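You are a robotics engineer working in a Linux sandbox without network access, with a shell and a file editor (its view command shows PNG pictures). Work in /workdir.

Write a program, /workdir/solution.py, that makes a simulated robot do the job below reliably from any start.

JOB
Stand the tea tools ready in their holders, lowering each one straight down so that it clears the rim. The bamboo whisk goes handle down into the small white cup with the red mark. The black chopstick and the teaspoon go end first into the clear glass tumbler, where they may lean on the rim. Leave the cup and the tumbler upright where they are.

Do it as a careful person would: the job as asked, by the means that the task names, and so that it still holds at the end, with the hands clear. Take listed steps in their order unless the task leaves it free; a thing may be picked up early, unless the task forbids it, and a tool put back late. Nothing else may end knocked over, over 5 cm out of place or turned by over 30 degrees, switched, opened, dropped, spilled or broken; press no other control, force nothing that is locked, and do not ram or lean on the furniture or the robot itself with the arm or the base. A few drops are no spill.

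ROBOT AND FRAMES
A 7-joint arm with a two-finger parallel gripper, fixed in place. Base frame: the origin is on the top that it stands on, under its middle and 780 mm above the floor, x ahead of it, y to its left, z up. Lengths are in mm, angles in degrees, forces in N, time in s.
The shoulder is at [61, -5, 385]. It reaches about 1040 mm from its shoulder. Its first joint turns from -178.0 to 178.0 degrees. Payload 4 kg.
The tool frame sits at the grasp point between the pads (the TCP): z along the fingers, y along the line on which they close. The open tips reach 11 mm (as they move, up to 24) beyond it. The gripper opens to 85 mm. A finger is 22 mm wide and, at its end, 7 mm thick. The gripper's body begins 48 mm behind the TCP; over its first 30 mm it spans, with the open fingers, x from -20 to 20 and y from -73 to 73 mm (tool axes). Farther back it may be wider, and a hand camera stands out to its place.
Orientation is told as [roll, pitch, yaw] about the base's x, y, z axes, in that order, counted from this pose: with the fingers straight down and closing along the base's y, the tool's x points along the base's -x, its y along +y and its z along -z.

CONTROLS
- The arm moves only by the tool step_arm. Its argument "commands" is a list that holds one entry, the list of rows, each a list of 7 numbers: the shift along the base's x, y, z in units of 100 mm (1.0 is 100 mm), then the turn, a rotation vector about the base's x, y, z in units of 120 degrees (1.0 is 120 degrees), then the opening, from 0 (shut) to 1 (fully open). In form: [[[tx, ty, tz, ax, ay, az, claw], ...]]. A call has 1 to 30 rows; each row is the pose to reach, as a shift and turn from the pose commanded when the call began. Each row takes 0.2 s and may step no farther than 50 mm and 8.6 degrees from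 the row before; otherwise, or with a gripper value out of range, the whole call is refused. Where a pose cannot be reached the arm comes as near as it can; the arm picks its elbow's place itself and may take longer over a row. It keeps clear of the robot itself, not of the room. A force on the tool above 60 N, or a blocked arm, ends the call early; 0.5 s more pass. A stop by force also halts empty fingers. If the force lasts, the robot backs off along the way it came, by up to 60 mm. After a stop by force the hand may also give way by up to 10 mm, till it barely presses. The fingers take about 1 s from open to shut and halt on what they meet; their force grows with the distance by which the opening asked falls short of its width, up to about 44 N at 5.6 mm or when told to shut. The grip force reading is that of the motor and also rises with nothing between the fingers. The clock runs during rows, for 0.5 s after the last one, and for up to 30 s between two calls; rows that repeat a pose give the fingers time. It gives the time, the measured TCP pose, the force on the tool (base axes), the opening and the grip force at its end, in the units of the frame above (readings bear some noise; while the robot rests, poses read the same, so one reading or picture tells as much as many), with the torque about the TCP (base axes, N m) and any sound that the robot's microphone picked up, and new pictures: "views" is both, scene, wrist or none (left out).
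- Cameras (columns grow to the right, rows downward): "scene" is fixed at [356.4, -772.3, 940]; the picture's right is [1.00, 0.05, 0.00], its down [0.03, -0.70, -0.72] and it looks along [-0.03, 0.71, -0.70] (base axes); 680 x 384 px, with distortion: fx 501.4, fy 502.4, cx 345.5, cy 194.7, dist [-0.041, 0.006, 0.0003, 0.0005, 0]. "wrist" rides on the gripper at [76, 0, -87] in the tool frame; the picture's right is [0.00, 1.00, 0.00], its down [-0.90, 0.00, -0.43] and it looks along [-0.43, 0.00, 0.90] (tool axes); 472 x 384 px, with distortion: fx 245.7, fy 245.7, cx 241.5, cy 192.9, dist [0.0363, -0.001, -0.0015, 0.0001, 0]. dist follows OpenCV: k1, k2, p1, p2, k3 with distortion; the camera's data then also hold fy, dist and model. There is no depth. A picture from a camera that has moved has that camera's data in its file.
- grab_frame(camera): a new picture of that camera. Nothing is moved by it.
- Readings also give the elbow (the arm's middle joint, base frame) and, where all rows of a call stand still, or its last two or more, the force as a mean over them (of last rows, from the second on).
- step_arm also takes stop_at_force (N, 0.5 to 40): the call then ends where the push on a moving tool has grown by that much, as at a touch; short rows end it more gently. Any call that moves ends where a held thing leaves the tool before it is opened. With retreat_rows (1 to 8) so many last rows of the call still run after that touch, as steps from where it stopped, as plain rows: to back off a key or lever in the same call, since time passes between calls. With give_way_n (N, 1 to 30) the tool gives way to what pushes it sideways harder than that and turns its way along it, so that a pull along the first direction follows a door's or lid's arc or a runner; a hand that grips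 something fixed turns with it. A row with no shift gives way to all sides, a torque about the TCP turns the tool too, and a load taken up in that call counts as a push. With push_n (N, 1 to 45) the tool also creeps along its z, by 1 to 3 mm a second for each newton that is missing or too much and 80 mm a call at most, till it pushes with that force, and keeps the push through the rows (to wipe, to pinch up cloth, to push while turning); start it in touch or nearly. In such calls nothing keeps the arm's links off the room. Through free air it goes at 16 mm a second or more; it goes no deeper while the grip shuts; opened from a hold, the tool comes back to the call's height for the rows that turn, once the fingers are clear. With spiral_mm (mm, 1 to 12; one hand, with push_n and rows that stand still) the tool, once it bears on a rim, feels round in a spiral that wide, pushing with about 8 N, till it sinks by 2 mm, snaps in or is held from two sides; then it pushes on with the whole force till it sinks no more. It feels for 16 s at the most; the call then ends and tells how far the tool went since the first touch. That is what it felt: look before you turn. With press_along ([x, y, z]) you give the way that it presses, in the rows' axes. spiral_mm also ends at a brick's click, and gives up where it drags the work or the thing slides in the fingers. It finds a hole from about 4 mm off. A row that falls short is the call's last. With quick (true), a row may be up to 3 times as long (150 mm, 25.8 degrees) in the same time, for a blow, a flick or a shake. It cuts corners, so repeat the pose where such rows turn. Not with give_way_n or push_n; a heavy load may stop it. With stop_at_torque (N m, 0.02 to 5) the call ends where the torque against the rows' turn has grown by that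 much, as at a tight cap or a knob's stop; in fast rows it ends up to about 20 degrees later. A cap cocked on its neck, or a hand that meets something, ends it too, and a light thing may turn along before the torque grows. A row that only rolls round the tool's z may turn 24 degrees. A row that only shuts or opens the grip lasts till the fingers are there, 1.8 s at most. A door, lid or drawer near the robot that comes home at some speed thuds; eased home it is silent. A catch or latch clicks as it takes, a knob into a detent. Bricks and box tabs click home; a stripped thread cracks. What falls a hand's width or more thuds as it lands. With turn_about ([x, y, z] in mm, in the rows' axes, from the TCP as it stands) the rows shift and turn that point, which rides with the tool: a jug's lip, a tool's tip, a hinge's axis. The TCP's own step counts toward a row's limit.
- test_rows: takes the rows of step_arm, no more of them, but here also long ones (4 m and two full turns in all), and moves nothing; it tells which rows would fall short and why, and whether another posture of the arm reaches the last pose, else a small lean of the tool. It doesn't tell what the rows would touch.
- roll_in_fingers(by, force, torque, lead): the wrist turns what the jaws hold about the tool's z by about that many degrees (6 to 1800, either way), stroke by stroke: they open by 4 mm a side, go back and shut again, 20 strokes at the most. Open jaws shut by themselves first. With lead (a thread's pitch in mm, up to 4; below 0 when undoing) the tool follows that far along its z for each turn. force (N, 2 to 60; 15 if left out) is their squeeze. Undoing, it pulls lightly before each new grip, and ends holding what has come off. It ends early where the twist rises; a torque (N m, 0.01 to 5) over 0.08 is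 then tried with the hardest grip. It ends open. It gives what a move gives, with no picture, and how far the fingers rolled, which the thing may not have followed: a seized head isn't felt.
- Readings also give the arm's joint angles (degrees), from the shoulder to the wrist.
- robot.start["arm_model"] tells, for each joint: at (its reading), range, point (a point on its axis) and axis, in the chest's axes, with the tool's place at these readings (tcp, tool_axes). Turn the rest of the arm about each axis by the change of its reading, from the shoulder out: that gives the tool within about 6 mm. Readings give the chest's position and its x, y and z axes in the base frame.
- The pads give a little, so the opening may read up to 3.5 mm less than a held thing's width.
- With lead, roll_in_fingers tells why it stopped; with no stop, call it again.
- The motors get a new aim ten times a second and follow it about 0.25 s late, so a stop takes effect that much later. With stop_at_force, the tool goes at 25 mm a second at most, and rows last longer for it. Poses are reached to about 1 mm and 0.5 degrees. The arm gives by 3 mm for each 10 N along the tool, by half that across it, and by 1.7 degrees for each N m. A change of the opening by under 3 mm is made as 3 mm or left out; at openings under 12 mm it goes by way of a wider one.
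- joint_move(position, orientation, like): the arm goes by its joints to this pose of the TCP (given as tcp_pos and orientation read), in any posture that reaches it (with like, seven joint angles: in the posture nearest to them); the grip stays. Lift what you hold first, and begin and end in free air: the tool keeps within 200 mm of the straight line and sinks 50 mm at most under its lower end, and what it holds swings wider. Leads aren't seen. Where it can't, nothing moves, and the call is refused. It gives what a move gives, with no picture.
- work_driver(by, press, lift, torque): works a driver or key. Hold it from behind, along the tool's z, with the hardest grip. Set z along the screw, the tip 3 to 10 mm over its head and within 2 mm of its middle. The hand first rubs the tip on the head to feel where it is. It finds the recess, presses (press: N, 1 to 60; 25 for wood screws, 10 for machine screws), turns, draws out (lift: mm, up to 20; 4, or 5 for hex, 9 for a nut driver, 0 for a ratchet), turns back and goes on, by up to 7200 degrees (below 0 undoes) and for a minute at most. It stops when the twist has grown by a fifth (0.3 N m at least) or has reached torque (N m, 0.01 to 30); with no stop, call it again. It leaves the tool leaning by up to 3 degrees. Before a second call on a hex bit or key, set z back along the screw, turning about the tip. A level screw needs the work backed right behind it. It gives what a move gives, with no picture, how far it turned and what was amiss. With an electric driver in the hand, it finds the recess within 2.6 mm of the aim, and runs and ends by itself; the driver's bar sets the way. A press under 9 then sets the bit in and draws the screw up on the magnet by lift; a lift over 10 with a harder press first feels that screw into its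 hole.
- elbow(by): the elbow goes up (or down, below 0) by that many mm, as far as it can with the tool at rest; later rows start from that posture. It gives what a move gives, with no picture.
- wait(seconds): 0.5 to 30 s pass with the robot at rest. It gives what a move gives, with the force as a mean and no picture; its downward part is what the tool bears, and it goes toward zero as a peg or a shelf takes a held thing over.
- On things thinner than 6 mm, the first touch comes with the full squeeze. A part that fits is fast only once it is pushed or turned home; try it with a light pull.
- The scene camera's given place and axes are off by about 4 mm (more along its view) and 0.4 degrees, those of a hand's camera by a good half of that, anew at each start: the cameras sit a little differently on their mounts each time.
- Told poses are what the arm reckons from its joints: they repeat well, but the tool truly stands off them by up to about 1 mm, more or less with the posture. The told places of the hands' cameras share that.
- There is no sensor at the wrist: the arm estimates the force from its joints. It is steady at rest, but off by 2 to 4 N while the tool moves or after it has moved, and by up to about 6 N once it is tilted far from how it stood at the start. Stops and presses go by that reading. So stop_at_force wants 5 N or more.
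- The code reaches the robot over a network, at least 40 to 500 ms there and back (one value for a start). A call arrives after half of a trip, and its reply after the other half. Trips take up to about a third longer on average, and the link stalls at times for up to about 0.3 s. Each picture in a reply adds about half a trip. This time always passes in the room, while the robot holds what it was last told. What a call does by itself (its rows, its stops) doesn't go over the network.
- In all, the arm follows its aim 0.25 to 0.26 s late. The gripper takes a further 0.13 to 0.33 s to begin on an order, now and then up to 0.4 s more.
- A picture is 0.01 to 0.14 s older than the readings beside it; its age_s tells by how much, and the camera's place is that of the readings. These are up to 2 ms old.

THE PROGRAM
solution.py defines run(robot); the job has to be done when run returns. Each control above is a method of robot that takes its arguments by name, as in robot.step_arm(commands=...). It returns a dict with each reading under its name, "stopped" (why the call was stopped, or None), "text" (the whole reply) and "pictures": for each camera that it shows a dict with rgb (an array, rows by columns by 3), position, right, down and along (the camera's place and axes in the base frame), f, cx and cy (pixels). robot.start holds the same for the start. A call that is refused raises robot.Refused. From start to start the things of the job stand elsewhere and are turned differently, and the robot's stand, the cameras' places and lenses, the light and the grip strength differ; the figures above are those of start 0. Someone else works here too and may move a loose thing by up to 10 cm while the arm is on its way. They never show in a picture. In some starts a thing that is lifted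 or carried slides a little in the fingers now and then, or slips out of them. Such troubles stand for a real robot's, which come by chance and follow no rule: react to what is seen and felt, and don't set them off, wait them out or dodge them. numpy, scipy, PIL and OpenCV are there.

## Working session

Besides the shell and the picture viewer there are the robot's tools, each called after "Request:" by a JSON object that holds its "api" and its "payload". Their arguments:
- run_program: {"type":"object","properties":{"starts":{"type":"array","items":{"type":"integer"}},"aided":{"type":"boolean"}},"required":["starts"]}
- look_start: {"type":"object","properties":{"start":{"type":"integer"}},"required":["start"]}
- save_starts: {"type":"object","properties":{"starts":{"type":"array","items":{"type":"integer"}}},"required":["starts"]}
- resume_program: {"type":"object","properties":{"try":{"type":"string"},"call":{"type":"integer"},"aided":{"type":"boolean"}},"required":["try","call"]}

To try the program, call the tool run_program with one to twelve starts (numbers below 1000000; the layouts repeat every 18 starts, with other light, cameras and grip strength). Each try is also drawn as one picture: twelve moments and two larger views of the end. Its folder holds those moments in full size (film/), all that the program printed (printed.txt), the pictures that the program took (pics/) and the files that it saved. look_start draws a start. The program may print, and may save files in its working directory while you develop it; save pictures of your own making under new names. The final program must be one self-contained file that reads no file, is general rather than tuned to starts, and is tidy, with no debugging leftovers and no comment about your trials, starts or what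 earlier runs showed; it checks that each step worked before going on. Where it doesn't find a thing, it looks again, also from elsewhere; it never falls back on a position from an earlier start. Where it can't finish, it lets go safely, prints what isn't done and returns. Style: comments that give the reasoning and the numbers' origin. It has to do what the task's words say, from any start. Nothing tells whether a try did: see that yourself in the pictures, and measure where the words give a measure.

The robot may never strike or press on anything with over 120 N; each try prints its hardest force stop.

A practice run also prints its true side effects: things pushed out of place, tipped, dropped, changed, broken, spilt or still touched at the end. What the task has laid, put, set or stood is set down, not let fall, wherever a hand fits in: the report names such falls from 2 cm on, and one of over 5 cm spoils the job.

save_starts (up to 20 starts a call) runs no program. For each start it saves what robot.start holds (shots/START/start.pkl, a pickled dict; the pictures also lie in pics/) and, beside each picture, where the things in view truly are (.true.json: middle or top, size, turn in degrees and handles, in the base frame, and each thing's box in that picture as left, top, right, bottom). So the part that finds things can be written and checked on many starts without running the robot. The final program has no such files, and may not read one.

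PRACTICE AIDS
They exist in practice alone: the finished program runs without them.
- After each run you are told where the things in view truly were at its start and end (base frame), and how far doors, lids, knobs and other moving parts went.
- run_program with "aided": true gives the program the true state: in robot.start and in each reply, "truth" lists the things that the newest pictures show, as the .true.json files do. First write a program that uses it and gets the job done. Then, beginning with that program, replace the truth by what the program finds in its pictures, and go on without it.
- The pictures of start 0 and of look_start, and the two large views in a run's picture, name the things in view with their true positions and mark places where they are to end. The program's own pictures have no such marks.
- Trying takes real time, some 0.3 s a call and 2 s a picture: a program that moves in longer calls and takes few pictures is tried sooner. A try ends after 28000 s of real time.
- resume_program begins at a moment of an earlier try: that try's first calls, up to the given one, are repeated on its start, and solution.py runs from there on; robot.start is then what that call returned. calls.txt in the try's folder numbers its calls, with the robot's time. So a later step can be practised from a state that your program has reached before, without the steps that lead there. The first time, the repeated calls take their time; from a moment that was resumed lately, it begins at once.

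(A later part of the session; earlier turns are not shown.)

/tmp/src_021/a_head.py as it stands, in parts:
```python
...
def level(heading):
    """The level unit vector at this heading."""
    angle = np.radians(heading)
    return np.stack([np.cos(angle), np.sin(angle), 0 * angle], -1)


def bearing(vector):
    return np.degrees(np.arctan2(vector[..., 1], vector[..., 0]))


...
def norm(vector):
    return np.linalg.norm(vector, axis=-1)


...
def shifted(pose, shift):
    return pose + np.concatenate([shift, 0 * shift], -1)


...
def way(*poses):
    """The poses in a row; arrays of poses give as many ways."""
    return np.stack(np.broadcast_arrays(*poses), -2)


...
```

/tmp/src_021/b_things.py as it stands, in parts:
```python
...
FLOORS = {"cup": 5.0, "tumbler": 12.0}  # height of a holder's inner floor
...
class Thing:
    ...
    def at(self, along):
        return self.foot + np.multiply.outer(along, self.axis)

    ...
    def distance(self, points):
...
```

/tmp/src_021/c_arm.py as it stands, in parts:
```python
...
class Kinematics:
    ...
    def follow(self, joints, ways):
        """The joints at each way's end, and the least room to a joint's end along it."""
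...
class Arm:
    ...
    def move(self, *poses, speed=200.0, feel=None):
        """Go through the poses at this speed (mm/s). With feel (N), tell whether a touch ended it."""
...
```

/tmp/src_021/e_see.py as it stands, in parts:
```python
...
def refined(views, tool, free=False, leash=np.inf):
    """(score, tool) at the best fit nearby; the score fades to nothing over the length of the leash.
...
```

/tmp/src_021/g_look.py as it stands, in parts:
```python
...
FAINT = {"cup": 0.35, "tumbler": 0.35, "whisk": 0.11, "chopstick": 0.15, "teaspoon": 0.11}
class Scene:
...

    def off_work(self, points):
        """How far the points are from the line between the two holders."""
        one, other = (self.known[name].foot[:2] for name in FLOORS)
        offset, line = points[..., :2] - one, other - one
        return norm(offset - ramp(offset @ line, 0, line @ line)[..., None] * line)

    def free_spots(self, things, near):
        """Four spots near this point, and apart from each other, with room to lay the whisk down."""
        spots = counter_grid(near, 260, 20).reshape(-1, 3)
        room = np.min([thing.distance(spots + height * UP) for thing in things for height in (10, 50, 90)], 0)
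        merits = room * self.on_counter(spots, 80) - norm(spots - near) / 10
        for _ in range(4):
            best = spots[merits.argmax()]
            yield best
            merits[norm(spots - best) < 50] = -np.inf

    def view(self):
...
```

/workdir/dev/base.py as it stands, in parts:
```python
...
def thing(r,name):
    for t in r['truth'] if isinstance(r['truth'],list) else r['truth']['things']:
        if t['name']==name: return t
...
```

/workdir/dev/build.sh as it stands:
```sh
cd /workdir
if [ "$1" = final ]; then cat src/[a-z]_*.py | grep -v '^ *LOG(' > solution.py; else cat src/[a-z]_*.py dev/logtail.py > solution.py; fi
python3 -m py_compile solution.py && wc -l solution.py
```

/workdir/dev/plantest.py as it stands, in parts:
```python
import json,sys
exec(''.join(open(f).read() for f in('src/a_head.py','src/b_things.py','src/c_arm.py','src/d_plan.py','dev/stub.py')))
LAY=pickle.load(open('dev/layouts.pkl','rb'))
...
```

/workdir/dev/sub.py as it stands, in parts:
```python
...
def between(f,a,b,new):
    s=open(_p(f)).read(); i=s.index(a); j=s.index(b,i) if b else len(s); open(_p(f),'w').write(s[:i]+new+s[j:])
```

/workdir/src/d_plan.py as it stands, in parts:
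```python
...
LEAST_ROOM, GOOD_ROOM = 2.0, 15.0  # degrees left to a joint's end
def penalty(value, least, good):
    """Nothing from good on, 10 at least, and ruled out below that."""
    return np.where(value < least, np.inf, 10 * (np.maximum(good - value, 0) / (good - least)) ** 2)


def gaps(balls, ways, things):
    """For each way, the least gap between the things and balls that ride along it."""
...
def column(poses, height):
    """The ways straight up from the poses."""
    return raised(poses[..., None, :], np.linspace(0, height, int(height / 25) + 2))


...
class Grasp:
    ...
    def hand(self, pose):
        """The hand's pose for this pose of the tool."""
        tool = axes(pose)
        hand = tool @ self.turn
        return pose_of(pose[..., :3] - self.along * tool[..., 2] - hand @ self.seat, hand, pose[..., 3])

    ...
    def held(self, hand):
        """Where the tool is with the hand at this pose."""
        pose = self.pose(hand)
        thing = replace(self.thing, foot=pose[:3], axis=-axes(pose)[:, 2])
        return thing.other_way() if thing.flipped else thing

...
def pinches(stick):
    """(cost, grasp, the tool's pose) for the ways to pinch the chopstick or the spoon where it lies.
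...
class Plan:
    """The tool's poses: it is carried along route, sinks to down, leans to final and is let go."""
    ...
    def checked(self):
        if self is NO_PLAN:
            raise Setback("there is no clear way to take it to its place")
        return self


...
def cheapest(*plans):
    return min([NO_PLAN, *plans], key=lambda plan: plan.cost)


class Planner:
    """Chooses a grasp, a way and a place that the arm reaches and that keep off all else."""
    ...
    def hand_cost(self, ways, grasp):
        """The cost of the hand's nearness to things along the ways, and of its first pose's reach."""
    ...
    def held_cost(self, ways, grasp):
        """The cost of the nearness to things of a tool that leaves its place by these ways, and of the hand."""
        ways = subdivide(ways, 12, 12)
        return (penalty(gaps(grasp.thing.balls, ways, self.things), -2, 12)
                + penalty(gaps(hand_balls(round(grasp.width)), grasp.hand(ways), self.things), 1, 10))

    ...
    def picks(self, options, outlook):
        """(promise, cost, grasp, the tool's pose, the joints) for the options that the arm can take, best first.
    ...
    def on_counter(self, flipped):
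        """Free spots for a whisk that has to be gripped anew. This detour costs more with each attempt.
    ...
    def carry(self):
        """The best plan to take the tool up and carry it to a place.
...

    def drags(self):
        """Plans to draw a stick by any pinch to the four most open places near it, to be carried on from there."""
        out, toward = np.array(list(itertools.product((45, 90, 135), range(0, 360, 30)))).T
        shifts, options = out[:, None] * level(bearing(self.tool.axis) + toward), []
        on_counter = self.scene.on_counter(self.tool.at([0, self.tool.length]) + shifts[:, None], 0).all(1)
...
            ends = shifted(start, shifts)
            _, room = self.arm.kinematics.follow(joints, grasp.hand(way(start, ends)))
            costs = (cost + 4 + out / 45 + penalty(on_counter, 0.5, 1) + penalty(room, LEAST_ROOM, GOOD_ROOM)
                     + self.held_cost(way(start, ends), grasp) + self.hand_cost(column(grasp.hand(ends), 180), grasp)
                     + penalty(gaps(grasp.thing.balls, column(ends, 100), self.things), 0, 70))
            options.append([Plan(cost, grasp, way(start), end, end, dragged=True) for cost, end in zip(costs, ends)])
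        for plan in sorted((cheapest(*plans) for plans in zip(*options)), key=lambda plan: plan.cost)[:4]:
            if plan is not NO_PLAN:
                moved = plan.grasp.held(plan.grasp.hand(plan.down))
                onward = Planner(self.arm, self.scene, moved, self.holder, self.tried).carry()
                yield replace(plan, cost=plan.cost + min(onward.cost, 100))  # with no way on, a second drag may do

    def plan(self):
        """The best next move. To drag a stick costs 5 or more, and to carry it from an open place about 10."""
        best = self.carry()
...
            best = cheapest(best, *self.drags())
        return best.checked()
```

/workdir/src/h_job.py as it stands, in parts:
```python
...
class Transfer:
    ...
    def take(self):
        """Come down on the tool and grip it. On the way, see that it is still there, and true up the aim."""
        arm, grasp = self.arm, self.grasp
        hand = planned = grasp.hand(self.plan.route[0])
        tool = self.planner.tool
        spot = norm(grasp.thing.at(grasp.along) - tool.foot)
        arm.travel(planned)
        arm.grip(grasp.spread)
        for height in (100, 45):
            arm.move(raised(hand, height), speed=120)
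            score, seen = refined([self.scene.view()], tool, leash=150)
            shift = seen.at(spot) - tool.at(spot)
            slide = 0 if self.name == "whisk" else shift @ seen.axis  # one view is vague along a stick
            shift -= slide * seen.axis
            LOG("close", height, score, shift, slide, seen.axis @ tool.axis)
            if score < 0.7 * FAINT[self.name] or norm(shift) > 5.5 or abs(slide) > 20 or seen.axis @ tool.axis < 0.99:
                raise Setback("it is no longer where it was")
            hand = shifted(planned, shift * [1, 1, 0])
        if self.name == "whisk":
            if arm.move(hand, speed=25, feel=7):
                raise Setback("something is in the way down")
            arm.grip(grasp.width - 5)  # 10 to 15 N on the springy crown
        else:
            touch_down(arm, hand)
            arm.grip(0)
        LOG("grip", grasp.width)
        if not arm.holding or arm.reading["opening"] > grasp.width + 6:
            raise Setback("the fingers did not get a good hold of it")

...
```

View /workdir/dev/v.png

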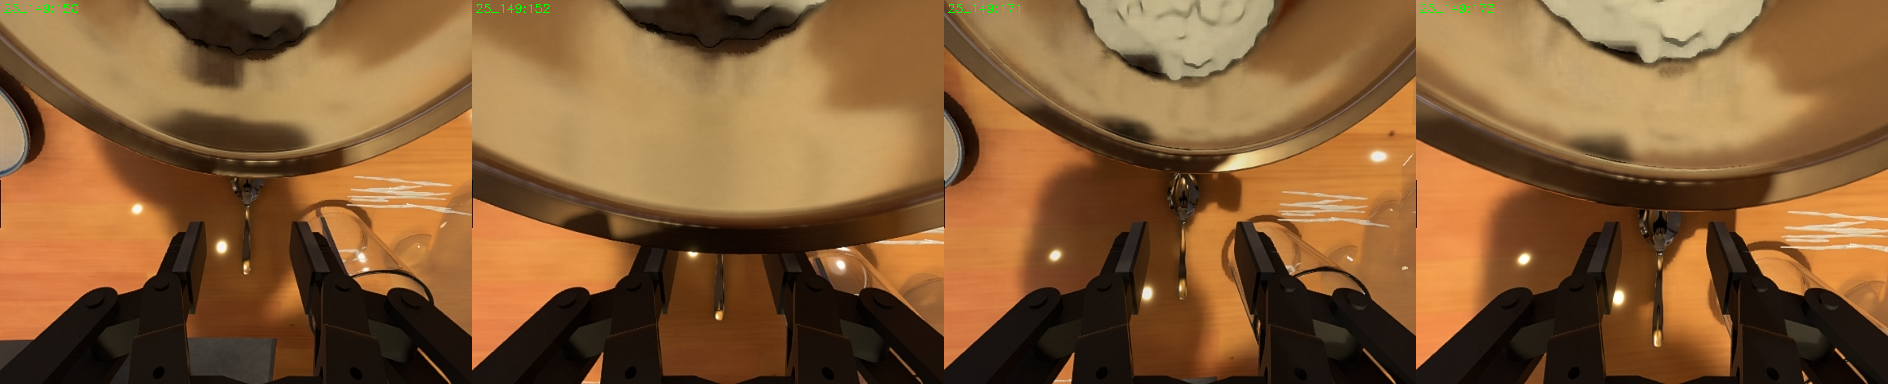

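```bash
cd /workdir; cat src/e_see.py
```

```text
# ---------------------------------------------------------------- pictures

DARK, FOREIGN, BAMBOO, HATCHED = range(4)  # the order of a view's cues


def blur(image, sigma):
    return cv2.GaussianBlur(np.float32(image), (0, 0), sigma)


def ramp(value, low, high):
    return np.clip((value - low) / (high - low), 0, 1)


class View:
    """A picture, which tells what it shows at any point in space."""

    def __init__(self, picture):
        self.picture = picture
        self.eye = np.array(picture["position"], float)
        self.axes = np.array([picture[key] for key in ("right", "down", "along")], float).T
        self.rgb = np.float32(picture["rgb"])
        self.open = np.ones(self.rgb.shape[:2], np.float32)

    def without(self, bodies):
        """The same view with these convex bodies blanked out; each is given by points on it."""
        view = copy.copy(self)
        view.open = self.open.copy()
        for body in bodies:
            cv2.fillConvexPoly(view.open, cv2.convexHull(np.int32(self.pixels(body).round())), 0)
        return view

    def remount(self, error):
        """Allow for a camera that sits off its told place by this shift and turn, in its own axes."""
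        self.eye = self.eye + self.axes @ error[:3]
        self.axes = self.axes @ Rotation.from_rotvec(error[3:], degrees=True).as_matrix()

    def pixels(self, points):
        x, y, z = np.moveaxis(np.float32(points - self.eye) @ np.float32(self.axes), -1, 0)
        x, y = (np.clip(side / np.maximum(z, 1), -1.5, 1.5) for side in (x, y))
        k1, k2, p1, p2, k3 = map(float, self.picture["dist"])
        r2 = x * x + y * y
        scale = 1 + r2 * (k1 + r2 * (k2 + r2 * k3)) + 2 * (p1 * y + p2 * x)
        return np.stack([(x * scale + p2 * r2) * self.picture["f"] + self.picture["cx"],
                         (y * scale + p1 * r2) * self.picture["fy"] + self.picture["cy"]], -1, dtype=np.float32)

    def sample(self, image, points):
        """The image at the points, and how well they are seen: not blanked out, and not too far."""
        pixels = self.pixels(points)
        seen = cv2.remap(self.open, pixels, None, cv2.INTER_LINEAR)
        pixel_size = norm(points - self.eye) / self.picture["f"]
        values = cv2.remap(image, pixels, None, cv2.INTER_LINEAR, borderMode=cv2.BORDER_REPLICATE)
        return values, seen * ramp(pixel_size, 2.9, 1.5)

    @cached_property
    def tints(self):
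        """Green against red and blue against green, which shadows leave alone.

        They are about (0, 0) on the counter's wood, (0.2, 0.1) on bamboo and (0.45, 0.5) on grey or white.
        """
        red, green, blue = np.moveaxis(np.log(blur(self.rgb, 0.8) + 6), -1, 0)
        wood = (red - blue > 0.8) & (red - green > 0.3) & (self.rgb[..., 0] > 90)
        return [tint - (np.median(tint[wood]) if wood.mean() > 0.02 else usual)
                for tint, usual in ((green - red, -0.46), (blue - green, -0.68))]

    @property
    def hue(self):
        return self.tints[0]

    @cached_property
    def edges(self):
        """The way across edges as (cos, sin) of twice its angle, which leaves out its sign; faint ones are short."""
        down, right = np.gradient(blur(np.log(self.rgb + 25), 0.6), axis=(0, 1))
        edges = ((right + 1j * down) ** 2).sum(-1)
        return blur(np.dstack([edges.real, edges.imag]), 1) / (blur(abs(edges), 1.5) + 0.02 ** 2)[..., None]

    @cached_property
    def cues(self):
        """Maps from 0 to 1 of what is: narrow and dark, narrow and not wood, bamboo, finely hatched."""
        size = int(42 * self.picture["f"] / max(self.eye[2], 100)) | 1  # wider than the spoon's bowl
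        window = np.ones((size, size), np.uint8)
        light = self.rgb[..., :2].mean(-1)
        dark = cv2.morphologyEx(np.log(blur(self.rgb[..., 0], 0.7) + 10), cv2.MORPH_BLACKHAT, window)
        foreign = self.hue - cv2.morphologyEx(blur(self.hue, 2), cv2.MORPH_OPEN, window)
        grain = blur(abs(light - cv2.medianBlur(light, 5)), 0.8)
        noise = np.median(grain)
        return np.float32(np.dstack([
            ramp(dark, 0.1, 0.9), ramp(foreign, 0.08, 0.35),
            ramp(self.hue, 0, 0.2) * ramp(self.hue, 0.55, 0.4) * ramp(self.tints[1], 0.38, 0.27),
            blur(ramp(grain, 1.6 * noise, 3 * noise + 0.02 * light + 0.3), 1)]))


def counter_grid(centre, span, step):
    """Points on the counter, up to span from the centre in x (rows) and y (columns)."""
    x, y = np.mgrid[-span:span + 1:step, -span:span + 1:step]
    return np.dstack([x + centre[0], y + centre[1], 0 * x])


def spacing(grid):
    return grid[1, 0, 0] - grid[0, 0, 0]


def averaged(samples):
    """The mean of (values, weights) over views. It is pulled toward 0 where they see little."""
    total, weight = 0, 0.25
    for values, seen in samples:
        total, weight = total + values * seen, weight + seen
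    return total / weight


def mount_error(views, grid):
    """The shift and turn of the hand camera at which the views agree best on marks in the wood."""
    def flattened(view):
        light, seen = view.sample(np.log(view.rgb[..., 1] + 10), grid)
        wood = blur((abs(view.sample(view.hue, grid)[0]) < 0.15) & (seen > 0.15), 5) > 0.8
        return view, np.uint8(128 + 127 * np.tanh(8 * (blur(light, 0.8) - blur(light, 4)))), wood

    def effect(view, points):
        """How the points seem to move on the counter with each of the error's six numbers."""
        sight = (points - view.eye)[:, None]
        moves = np.concatenate([view.axes.T + 0 * sight, np.cross(np.radians(view.axes.T), sight)], 1)
        return (moves - sight * moves[..., 2:] / sight[..., 2:])[..., :2]

    effects, misses = [np.zeros((6, 2))], [np.zeros(2)]
    for (one, flat, wood), (other, other_flat, other_wood) in itertools.combinations(map(flattened, views), 2):
        marks = cv2.goodFeaturesToTrack(flat, 40, 0.01, 8, mask=np.uint8(wood & other_wood), blockSize=7)
        if marks is not None:
            found, good, _ = cv2.calcOpticalFlowPyrLK(flat, other_flat, marks, None, winSize=(17, 17), maxLevel=1)
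            columns, rows = marks[good > 0].astype(int).T
            effects.extend(effect(one, grid[rows, columns]) - effect(other, grid[rows, columns]))
            misses.extend((found - marks)[good > 0][:, ::-1] * spacing(grid))
    effects, misses, error = np.array(effects), np.array(misses), np.zeros(6)
    prior = np.diag(10 / np.repeat([2.5, 0.25], 3) ** 2)  # the error's told size, with the weight of 10 marks
    for tolerance in np.geomspace(8, 0.8, 15):  # glints and shadows wander, and drop out as this narrows
        trust = 1 / (1 + (norm(error @ effects - misses) / tolerance) ** 2) ** 2
        error = np.linalg.solve(np.einsum("n,nik,njk", trust, effects, effects) + prior,
                                np.einsum("n,nik,nk", trust, effects, misses))
    return error


# ---------------------------------------------------------------- finding round things

def rim_scores(views, name, grid):
    """For each grid point, the share of a rim about it that the views show as an edge.

    The views are laid on the plane at the rim's height, where they agree on the rim alone. An
    edge's direction is kept as a complex number of twice its angle, so that its sign is left out.
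    """
    (height, radius), step = OUTLINES[name][-1], spacing(grid)
    field, weight = 0, 0
    for view in views:
        rgb, seen = view.sample(blur(view.rgb, 0.4 * step), grid + height * UP)
        dx, dy = np.gradient(blur(np.log(rgb + 25), 0.6), axis=(0, 1))
        edges = ((dx + 1j * dy) ** 2).sum(-1)
        field = field + seen * edges / (blur(abs(edges), 1.5) + (0.03 * step) ** 2)
        weight = weight + seen
    offsets = counter_grid((0, 0), step * int(1.2 * radius / step), step) @ [1, 1j, 0]
    ring = np.exp(-((abs(offsets) - radius + 1) / (1 + radius / 40)) ** 2)
    turned = ring * np.exp(2j * np.angle(offsets))
    pairs = (field.real, turned.real), (field.imag, turned.imag), (weight, ring)
    real, imaginary, weight = (cv2.filter2D(np.float32(image), -1, kernel / ring.sum(), borderType=cv2.BORDER_CONSTANT)
                               for image, kernel in pairs)
    return (real + imaginary) / (weight + 0.4)


def rim_fits(views, name, grid, others):
    """(score, thing) for the places that look most like its rim, best first, and clear of the others."""
    scores, radius = rim_scores(views, name, grid), OUTLINES[name][-1][1]
    smooth = blur(scores, 2 / spacing(grid))  # a rim has two edges, which gives the score a flat top
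    for other in others:
        smooth[other.beside(grid) < 0.6 * radius] = 0
    while True:
        best = np.unravel_index(smooth.argmax(), smooth.shape)
        yield scores[best], Thing(name, grid[best], UP)
        smooth[norm(grid - grid[best]) < 1.8 * radius] = 0


# ---------------------------------------------------------------- finding the tools

# How much each of a view's cues tells of a tool.
LOOKS = {"whisk": (0.3, 0, 0.3, 0.4), "chopstick": (0.75, 0.25, 0, 0), "teaspoon": (0.45, 0.35, 0, 0.2)}


def signs(views, name, points):
    """How much the views show of the tool's cues at the points."""
    return averaged(view.sample(view.cues @ np.float32(LOOKS[name]), points) for view in views)


def stick_scores(views, name, feet, directions, margin):
    """How well a stick stands out from what is on both sides of it, and ends where it should."""
    model = Thing(name, 0 * UP, UP)
    along = np.arange(-26, model.length + 30, 4)
    radius, within = model.radius(along), (along > 0) & (along < model.length)
    inner = np.clip(radius - margin, 0, 7)  # the edge of a spoon's bowl may mirror the wood
    centres = feet[:, None] + along[:, None] * directions[:, None]
    samples = []
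    for view in views:
        side, image = unit(np.cross(directions[:, None], centres - view.eye)), view.cues @ np.float32(LOOKS[name])
        (left, right, far_left, far_right), seen = zip(*(
            view.sample(image, centres + side * sign * out[:, None])
            for out in (inner, radius + margin) for sign in (1, -1)))
        samples.append((np.minimum(left - far_left, right - far_right), np.min(seen, 0)))
    # Thick parts count more, which tells a chopstick's ends apart.
    weight = np.minimum(radius, 6) * np.minimum(sum(seen for _, seen in samples) + 0.15, 1)
    contrast = averaged(samples) * weight * np.where(within, 1, -1)

    def mean(part):
        return contrast @ part / (weight @ (part & within))

    # The stem of either stick can pass for a part of the other, so the score is halved unless both ends show.
    if name == "teaspoon":
        bowl, handle = mean(along < 46), mean(along > 46)
        return (bowl + handle) / 4 + np.minimum(bowl, handle) / 2
    whole, tip, top = mean(np.isfinite(along)), mean(along < 100), mean(along > 130)
    return whole / 2 + np.min([whole / 2, tip, top], 0)


@cache
def whisk_skin():
    """Rings of points on the whisk (z along its axis from the foot), their normals, and the way that lines run there.

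    Lines run round the whisk at its foot, and along it everywhere else.
    """
    model = Thing("whisk", 0 * UP, UP)
    rings = np.r_[np.linspace(0, BAND, 6, endpoint=False), np.linspace(BAND, model.length, 8)]
    along, outward = np.repeat(rings, 16)[:, None], level(np.arange(16 * len(rings)) * 360 / 15.5)
    lengthwise = unit(4 * UP + outward * (model.radius(along + 2) - model.radius(along - 2)))
    around = np.cross(UP, outward)
    return outward * model.radius(along) + along * UP, np.cross(around, lengthwise), np.where(along, lengthwise, around)


class WhiskMatch:
    """Measures of how well a view shows the whisk at each of many places. Each comes with its weight."""

    def __init__(self, view, feet, directions, margin):
        along, frames = whisk_skin()[0][:, 2], frame(directions)
        points, normals, self.lines = (vectors @ frames for vectors in whisk_skin())
        self.view, self.feet, self.directions = view, feet[:, None], directions[:, None]
        self.points = self.feet + points
        self.handle, self.crown, self.tines = along < BAND, along > BAND, (along > BAND) & (along < along.max())
        sight = unit(view.eye - self.points)
        facing = dot(sight, normals)
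        self.band = (along == BAND) * ramp(facing, -0.6, 0)
        # The outline is where the skin is seen edge on, and where just one of an end face and the side is seen.
        end = np.sign(dot(sight, self.directions)) * ((along == along.max()) * 1.0 - (along == 0))
        self.outline = np.where(end, ramp(facing * end, 0.1, -0.1), np.exp(-(facing / 0.25) ** 2))
        inside, seen = view.sample(view.cues, self.points - margin * normals)
        outside, seen_too = view.sample(view.cues, self.points + margin * normals)
        self.steps, self.seen = inside - outside, seen * seen_too

    def mean(self, values, where):
        weights = where * self.seen
        return dot(values, weights) / (weights.sum(1) + 1e-6), weights.sum(1) / (where.sum(-1) + 0.5)

    def crown_contrast(self):
        return self.mean(self.steps[..., BAMBOO] + self.steps[..., HATCHED], self.crown * self.outline)

    def handle_contrast(self):
        return self.mean(self.steps[..., BAMBOO], self.handle * self.outline)

    def blackness(self):
        return self.mean(self.view.sample(self.view.cues, self.points + 3 * self.directions)[0][..., DARK], self.band)

    def core(self):
        """Bamboo all along the axis: the handle, and the tuft within the crown. A soft camera shows that too."""
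        cues, seen = self.view.sample(self.view.cues, self.feet + np.r_[3:45:9, 72:100:7][:, None] * self.directions)
        return np.mean(cues[..., BAMBOO] * (1 - cues[..., DARK] / 2), 1), seen.mean(1)

    def alignment(self, where):
        """From -1 where the picture's edges cross the whisk's lines to 1 where they run with them."""
        run = (self.view.pixels(self.points + self.lines) - self.view.pixels(self.points)) @ [1, 1j]
        edges = self.view.sample(self.view.edges, self.points)[0] @ [1, 1j]
        return self.mean(-(edges * np.exp(-2j * np.angle(run))).real, where)


def whisk_scores(views, feet, directions, margin):
    """How well a bamboo handle and a crown of tines show, in outline and within, with a black band between.

    A soft camera shows no single tines, so their direction only tips the scales.
    """
    matches = (WhiskMatch(view, feet, directions, margin) for view in views)
    measures = ([match.crown_contrast(), match.handle_contrast(), match.core(), match.blackness(),
                 match.alignment(match.tines)] for match in matches)
    crown, handle, core, band, tines = averaged(np.swapaxes(measure, 0, 1) for measure in measures)
    return 1.5 * (crown + handle) * core * band * np.exp(1.5 * tines)


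def fit_scores(views, name, feet, directions, margin=2.5):
    """From 0 to 1 for each place of a tool; the views are probed this far on both sides of its outline."""
    if name == "whisk":
        return whisk_scores(views, feet, directions, margin)
    return stick_scores(views, name, feet, directions, margin)


def best_place(name, places, judge, count):
    """(score, tool) by a random search that narrows down; places makes (feet, directions) of rows of six numbers."""
    random, best = np.random.default_rng(0), np.zeros((1, 6))
    for size in 4.5 * 0.73 ** np.arange(9):
        tries = np.vstack([best, np.resize(best, (count, 6)) + random.normal(0, size, (count, 6))])
        feet, directions = places(tries)
        scores = judge(feet, directions)
        best = tries[np.argsort(-scores)[:count // 20]]
    return scores.max(), Thing(name, feet[scores.argmax()], directions[scores.argmax()])


def refined(views, tool, free=False, leash=np.inf):
    """(score, tool) at the best fit nearby; the score fades to nothing over the length of the leash.

    The tool's lower end stays at its height; if it is free, the other need not.
    """
    def places(tries):
        directions = Rotation.from_rotvec(tries[:, 3:] * (1 if free else UP) * 2 / tool.length).apply(tool.axis)
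        shifts = tries[:, :3] + tries[:, 2:3] * tool.axis * tool.length / 60  # a long thing is least sure along itself
        shifts[:, 2] = (abs(directions[:, 2]) - abs(tool.axis[2])) * tool.length / 2
        return tool.middle + shifts - directions * tool.length / 2, directions

    def judge(feet, directions):
        strayed = np.maximum(norm(feet - tool.foot), norm(feet + tool.length * directions - tool.at(tool.length)))
        return fit_scores(views, tool.name, feet, directions) * np.maximum(1 - strayed / leash, 0)

    return best_place(tool.name, places, judge, 40)


def whisk_in_hand(view, whisk, hand):
    """The whisk as it sits between the pads now. It may have turned any way about its crown.

    From so near the single tines show, and the way that they run tells how it is turned. The black
    band counts least, as the tines hide much of it. Of two fits alike, the smaller slide is likelier.
    """
    def places(tries):
        directions = Rotation.from_rotvec(1.8 * tries[:, 3:], degrees=True).apply(whisk.axis)
        return whisk.at(CROWN) + tries[:, :3] * [0.8, 0.3, 0.8] @ axes(hand).T - CROWN * directions, directions

    def judge(feet, directions):
        match = WhiskMatch(view, feet, directions, 2)
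        measures = np.array([match.crown_contrast(), match.blackness(),
                             match.alignment(match.tines), match.alignment(match.handle * match.outline)])
        slide = norm(feet + CROWN * directions - whisk.at(CROWN))
        return (0.25, 0.15, 0.35, 0.3) @ measures[:, 0] - (slide / 60) ** 2 - norm(directions - whisk.axis) / 4

    return best_place("whisk", places, judge, 400)[1]


def resting_ways(name):
    """The ways for a tool to rest on the counter with its middle over the origin, in groups."""
    if name == "whisk":
        return [[Thing(name, 0 * UP, UP)], [Thing(name, 108 * UP, -UP)],
                [lying_whisk(0 * UP, heading) for heading in range(0, 360, 15)]]
    half = OUTLINES[name][-1][0] / 2
    lies = [(RESTING[name], 0)] + [(2, 0.12)] * (name == "teaspoon")  # on its face, a spoon sticks its handle up
    return [[Thing(name, height * UP - half * level(heading), unit(level(heading) + slope * UP))
             for heading in np.arange(0, 360, 250 / half)] for height, slope in lies]


def places_on_counter(views, name, grid, allowed):
    """Groups of (feet, directions) to try: each way to rest, about the points that show the tool's cues."""
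    for group in resting_ways(name):
        shown = signs(views, name, grid + group[0].middle) * allowed
        # A crest either way keeps a line's whole length, but only the middle of a blot.
        shown *= (shown == ndimage.maximum_filter(shown, (1, 5))) | (shown == ndimage.maximum_filter(shown, (5, 1)))
        spots = grid.reshape(-1, 3)[np.argsort(-shown, axis=None)[:500]]
        feet, directions = np.array([(tool.foot, tool.axis) for tool in group]).swapaxes(0, 1)
        yield (spots[:, None] + feet).reshape(-1, 3), np.tile(directions, (len(spots), 1))


def places_in_holder(name, holder):
    """(feet, directions) to try: from the holder's floor through its mouth, and for a stick either way up."""
    def rings(height, shares):
        reach = holder.radius(height) - WALL - OUTLINES[name][0][1]
        return np.vstack([holder.at(height) + share * reach * level(np.arange(0, 360, 300 / (share * reach + 0.5)))
                          for share in shares])

    mouths = rings(holder.length, (0, 0.4, 0.9) if name == "whisk" else (0.95,))  # a stick cannot stand free
    feet = rings(FLOORS[holder.name], (0, 0.4, 0.7, 1))
    feet, mouths = np.array(list(itertools.product(feet, mouths))).swapaxes(0, 1)
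    directions = unit(mouths - feet)
    if name == "whisk":
        return feet, directions
    return np.vstack([feet, feet + OUTLINES[name][-1][0] * directions]), np.vstack([directions, -directions])


def best_fits(views, name, feet, directions, vessels, free):
    """(score, tool) for the best few of these places that lie apart and in no vessel, each fitted closely."""
    cores = feet[:, None] + OUTLINES[name][-1][0] * np.linspace(0.05, 0.95, 12)[:, None] * directions[:, None]
    batches = np.array_split(cores, len(cores) // 20000 + 1)  # OpenCV's limit on rows
    promise = np.concatenate([signs(views, name, batch).mean(1) for batch in batches])
    for vessel in vessels:
        promise[(norm((cores - vessel.foot)[..., :2]) < vessel.radius(cores[..., 2]) - 4).any(1)] = -1
    keep = np.argsort(-promise)[:np.clip(np.sum(promise >= 0), 1, 1000)]
    feet, directions = feet[keep], directions[keep]
    scores = fit_scores(views, name, feet, directions, margin=4)
    for _ in range(4):
        best = scores.argmax()
        yield refined(views, Thing(name, feet[best], directions[best]), free)
        scores[(norm(feet - feet[best]) < 30) & (directions @ directions[best] > 0.95)] = -np.inf
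```

```bash
cd /workdir; export OMP_NUM_THREADS=1 OPENBLAS_NUM_THREADS=1; cat > /tmp/ed.py <<'E'
import sys; sys.path.insert(0,'dev'); from sub import *
f='src/d_plan.py'
between(f,'    def drags(self):','    def plan(self):','''    def drags(self):
        """For each of some places round a stick, the best plan to draw it there over the counter; any pinch will do.

        The more open a place is, the better. It has to be near the work, as flat things beyond are not mapped.
        """
        out, toward = np.array(list(itertools.product((45, 90, 135), range(0, 360, 30)))).T
        shifts = out[:, None] * level(bearing(self.tool.axis) + toward)
        ends = self.tool.at([0, self.tool.length]) + shifts[:, None]
        spare = np.where(self.scene.on_counter(ends, 0), 160 - self.scene.off_work(ends), -1).min(1)
        options = []
        for _, cost, grasp, start, joints in self.picks(pinches(self.tool), lambda _: 0)[:6]:
            downs = shifted(start, shifts)
            _, room = self.arm.kinematics.follow(joints, grasp.hand(way(start, downs)))
            costs = (cost + 4 + out / 45 + penalty(spare, 0, 60) + penalty(room, LEAST_ROOM, GOOD_ROOM)
                     + self.held_cost(way(start, downs), grasp) + self.hand_cost(column(grasp.hand(downs), 180), grasp)
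                     + penalty(gaps(grasp.thing.balls, column(downs, 100), self.things), 0, 70))
            options.append([Plan(cost, grasp, way(start), down, down, True) for cost, down in zip(costs, downs)])
        return [cheapest(*plans) for plans in zip(*options)]

''')
between(f,'    def plan(self):',None,'''    def plan(self):
        """The best next move. To drag a stick costs 5 or more, and to carry it from an open place about 10."""
        best = self.carry()
        if self.tool.name != "whisk" and best.cost > 15:
            for drag in sorted(self.drags(), key=lambda plan: plan.cost)[:4]:
                if drag.cost < best.cost:
                    moved = drag.grasp.held(drag.grasp.hand(drag.down))
                    onward = Planner(self.arm, self.scene, moved, self.holder, self.tried).carry()
                    # With no way on from there it is still better than nothing, as a second drag may do.
                    best = cheapest(best, replace(drag, cost=drag.cost + min(onward.cost, 100)))
        return best.checked()


''')
f='src/g_look.py'
sub(f,'''    def free_spots(self''','''    def hides(self, tool, eye):
        """Whether an obstacle stands between the eye and either end of the tool."""
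        sights = np.linspace(tool.at([15, tool.length - 15]), eye, 40)
        return any(thing.distance(sights).min() == 0 for thing in self.obstacles)

    def free_spots(self''')
f='src/h_job.py'
sub(f,'''            score, seen = refined([self.scene.view()], tool, leash=150)
''','''            view = self.scene.view()
            score, seen = refined([view], tool, leash=150)
            if score < FAINT[self.name] and self.scene.hides(tool, view.eye):
                continue
''')
s=open('dev/stub.py').read()
s=s.replace('''    def free_spots(''','''    def off_work(self, points):
        one, other = (self.known[name].foot[:2] for name in FLOORS)
        offset, line = points[..., :2] - one, other - one
        return norm(offset - np.clip(offset @ line/ (line @ line),0,1)[..., None] * line)
    def free_spots(''')
open('dev/stub.py','w').write(s)
E
python3 /tmp/ed.py; awk 'length>120' src/*.py; (python3 dev/plantest.py 3 5 6 2>&1| grep teasp; python3 dev/plantest2.py teaspoon 0 24 ) > dev/o1.txt 2>&1 & python3 dev/plantest2.py teaspoon 24 54 2>&1 | grep -v -e Warn -e "if not quiet"; wait; grep -v -e Warn -e "if not quiet" dev/o1.txt
```

```text
24 teaspoon  DRAG flip 1 along 116 pick [ 417  -97   26 -178   20    0] gap 13 by [42. 80.] cst 31.9 t 14.1 direct 45.4
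24 teaspoon  DRAG flip 0 along  20 pick [456 -18  24   2   0   0] gap 25 by [45.  2.] cst 17.7 t 14.1 direct 22.9
26 teaspoon  DRAG flip 0 along  92 pick [546 -58  24  77   0   0] gap 22 by [-33.  31.] cst 13.5 t 14.7 direct 24.1
27 teaspoon  DRAG flip 0 along  68 pick [541  20  24 -64   0   0] gap 25 by [-45.   3.] cst 13.4 t 24.4 direct 23.0
28 teaspoon there is no clear way to take it to its place 0 0.6369752883911133
    [ 538. -102.    6.] 12 24.0 dish
30 teaspoon  DRAG flip 0 along  32 pick [555 -54  24  33   0   0] gap 14 by [-45.  -3.] cst 32.6 t 9.3 direct 41.1
31 teaspoon  DRAG flip 0 along  32 pick [597 149  26 -10  20   0] gap 21 by [58. 69.] cst 16.3 t 15.6 direct inf
32 teaspoon  DRAG flip 0 along  68 pick [514 -88  24 -15   0 -10] gap 6 by [-36. 130.] cst 50.4 t 19.0 direct inf
33 teaspoon  DRAG flip 0 along  68 pick [567 -93  26 -88  10   0] gap 21 by [-47.  77.] cst 16.0 t 16.2 direct 16.8
37 teaspoon  DRAG flip 0 along  20 pick [542  16  26  73  20   0] gap 21 by [-31.  33.] cst 16.5 t 21.9 direct 24.3
40 teaspoon  DRAG flip 1 along 116 pick [ 351 -445   24   21    0    0] gap 11 by [-16.  42.] cst 20.6 t 10.2 direct inf
41 teaspoon  DRAG flip 1 along  32 pick [501 -83  26 -62  10   0] gap 22 by [ 2. 45.] cst 15.6 t 15.2 direct 17.1
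42 teaspoon  DRAG flip 0 along  20 pick [471 -73  24  71   0   0] gap 25 by [29. 85.] cst 16.9 t 17.2 direct 21.7
45 teaspoon  DRAG flip 1 along  56 pick [505 -74  24 -68  50   0] gap 24 by [12. 89.] cst 16.4 t 13.6 direct 18.5
48 teaspoon there is no clear way to take it to its place 0 0.8031997680664062
    [ 522. -165.    6.] -148 24.0 mixing bowl
teaspoon fail 2 of 30 [11. 17.] 14.6s
 3 teaspoon  DRAG flip 1 along  44 pick [479 -61  25 -58  40   0] gap 25 by [-2. 45.] cst 16.9 t 13.9 direct 17.5
 3 teaspoon  flip 0 along 104 pick [122  10   0] gap 19 room 39 | cost 11.5 h 75 off 17 toolgap 7 lean 0>17 top 136 gap 25,15,15 room 21 t 2.5
 5 teaspoon  DRAG flip 0 along  20 pick [ 461 -147   24  -45    0    0] gap 8 by [ 35. 130.] cst 21.1 t 18.0 direct inf
 5 teaspoon  flip 0 along 104 pick [-45  20   0] gap 25 room 14 | cost 7.9 h -120 off 17 toolgap 10 lean 10>60 top 116 gap 25,20,12 room 13 t 4.8
 6 teaspoon  DRAG flip 1 along  20 pick [379 -40  24 138   0   0] gap 19 by [60. 67.] cst 16.0 t 21.0 direct 16.0
 6 teaspoon  flip 0 along 104 pick [-42  20   0] gap 25 room 13 | cost 8.0 h -120 off 17 toolgap 10 lean 10>60 top 116 gap 25,20,12 room 13 t 4.8
 0 teaspoon  DRAG flip 1 along  32 pick [498 -57  26 -23  10   0] gap 25 by [-54.  72.] cst 20.2 t 24.9 direct 30.4
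 3 teaspoon  DRAG flip 0 along  68 pick [440 -35  25  -8  10 -10] gap 13 by [27. 36.] cst 25.2 t 18.8 direct 38.2
 5 teaspoon  DRAG flip 0 along  20 pick [ 444 -115   24  -33    0   -5] gap 6 by [49. 76.] cst 27.8 t 18.0 direct 43.7
 6 teaspoon  DRAG flip 0 along  68 pick [381 -35  24 -45   0   0] gap 25 by [87. 23.] cst 15.6 t 23.7 direct 22.6
 7 teaspoon  DRAG flip 1 along 116 pick [526 -57  26   2  20  -5] gap 14 by [-71. 115.] cst 27.2 t 15.6 direct 34.2
 9 teaspoon  DRAG flip 1 along  56 pick [463 -51  26 -80  20   0] gap 20 by [31. 85.] cst 14.2 t 17.4 direct 17.6
10 teaspoon  DRAG flip 1 along  68 pick [551 -49  24  54   0   0] gap 22 by [-36.  27.] cst 15.3 t 11.2 direct 25.1
14 teaspoon  DRAG flip 1 along 116 pick [428 -40  24 -50   0   0] gap 20 by [31. 84.] cst 16.0 t 17.0 direct 31.1
15 teaspoon  DRAG flip 1 along  32 pick [497  27  24  16   0   0] gap 25 by [-44.  11.] cst 20.5 t 21.4 direct 24.2
19 teaspoon  DRAG flip 1 along 116 pick [403  20  24  22   0   0] gap 25 by [-28. -35.] cst 12.6 t 16.8 direct 21.0
teaspoon fail 0 of 24 [12. 16.] 15.8s
```

```bash
cd /workdir; sh dev/build.sh
```

```text
1674 solution.py
```

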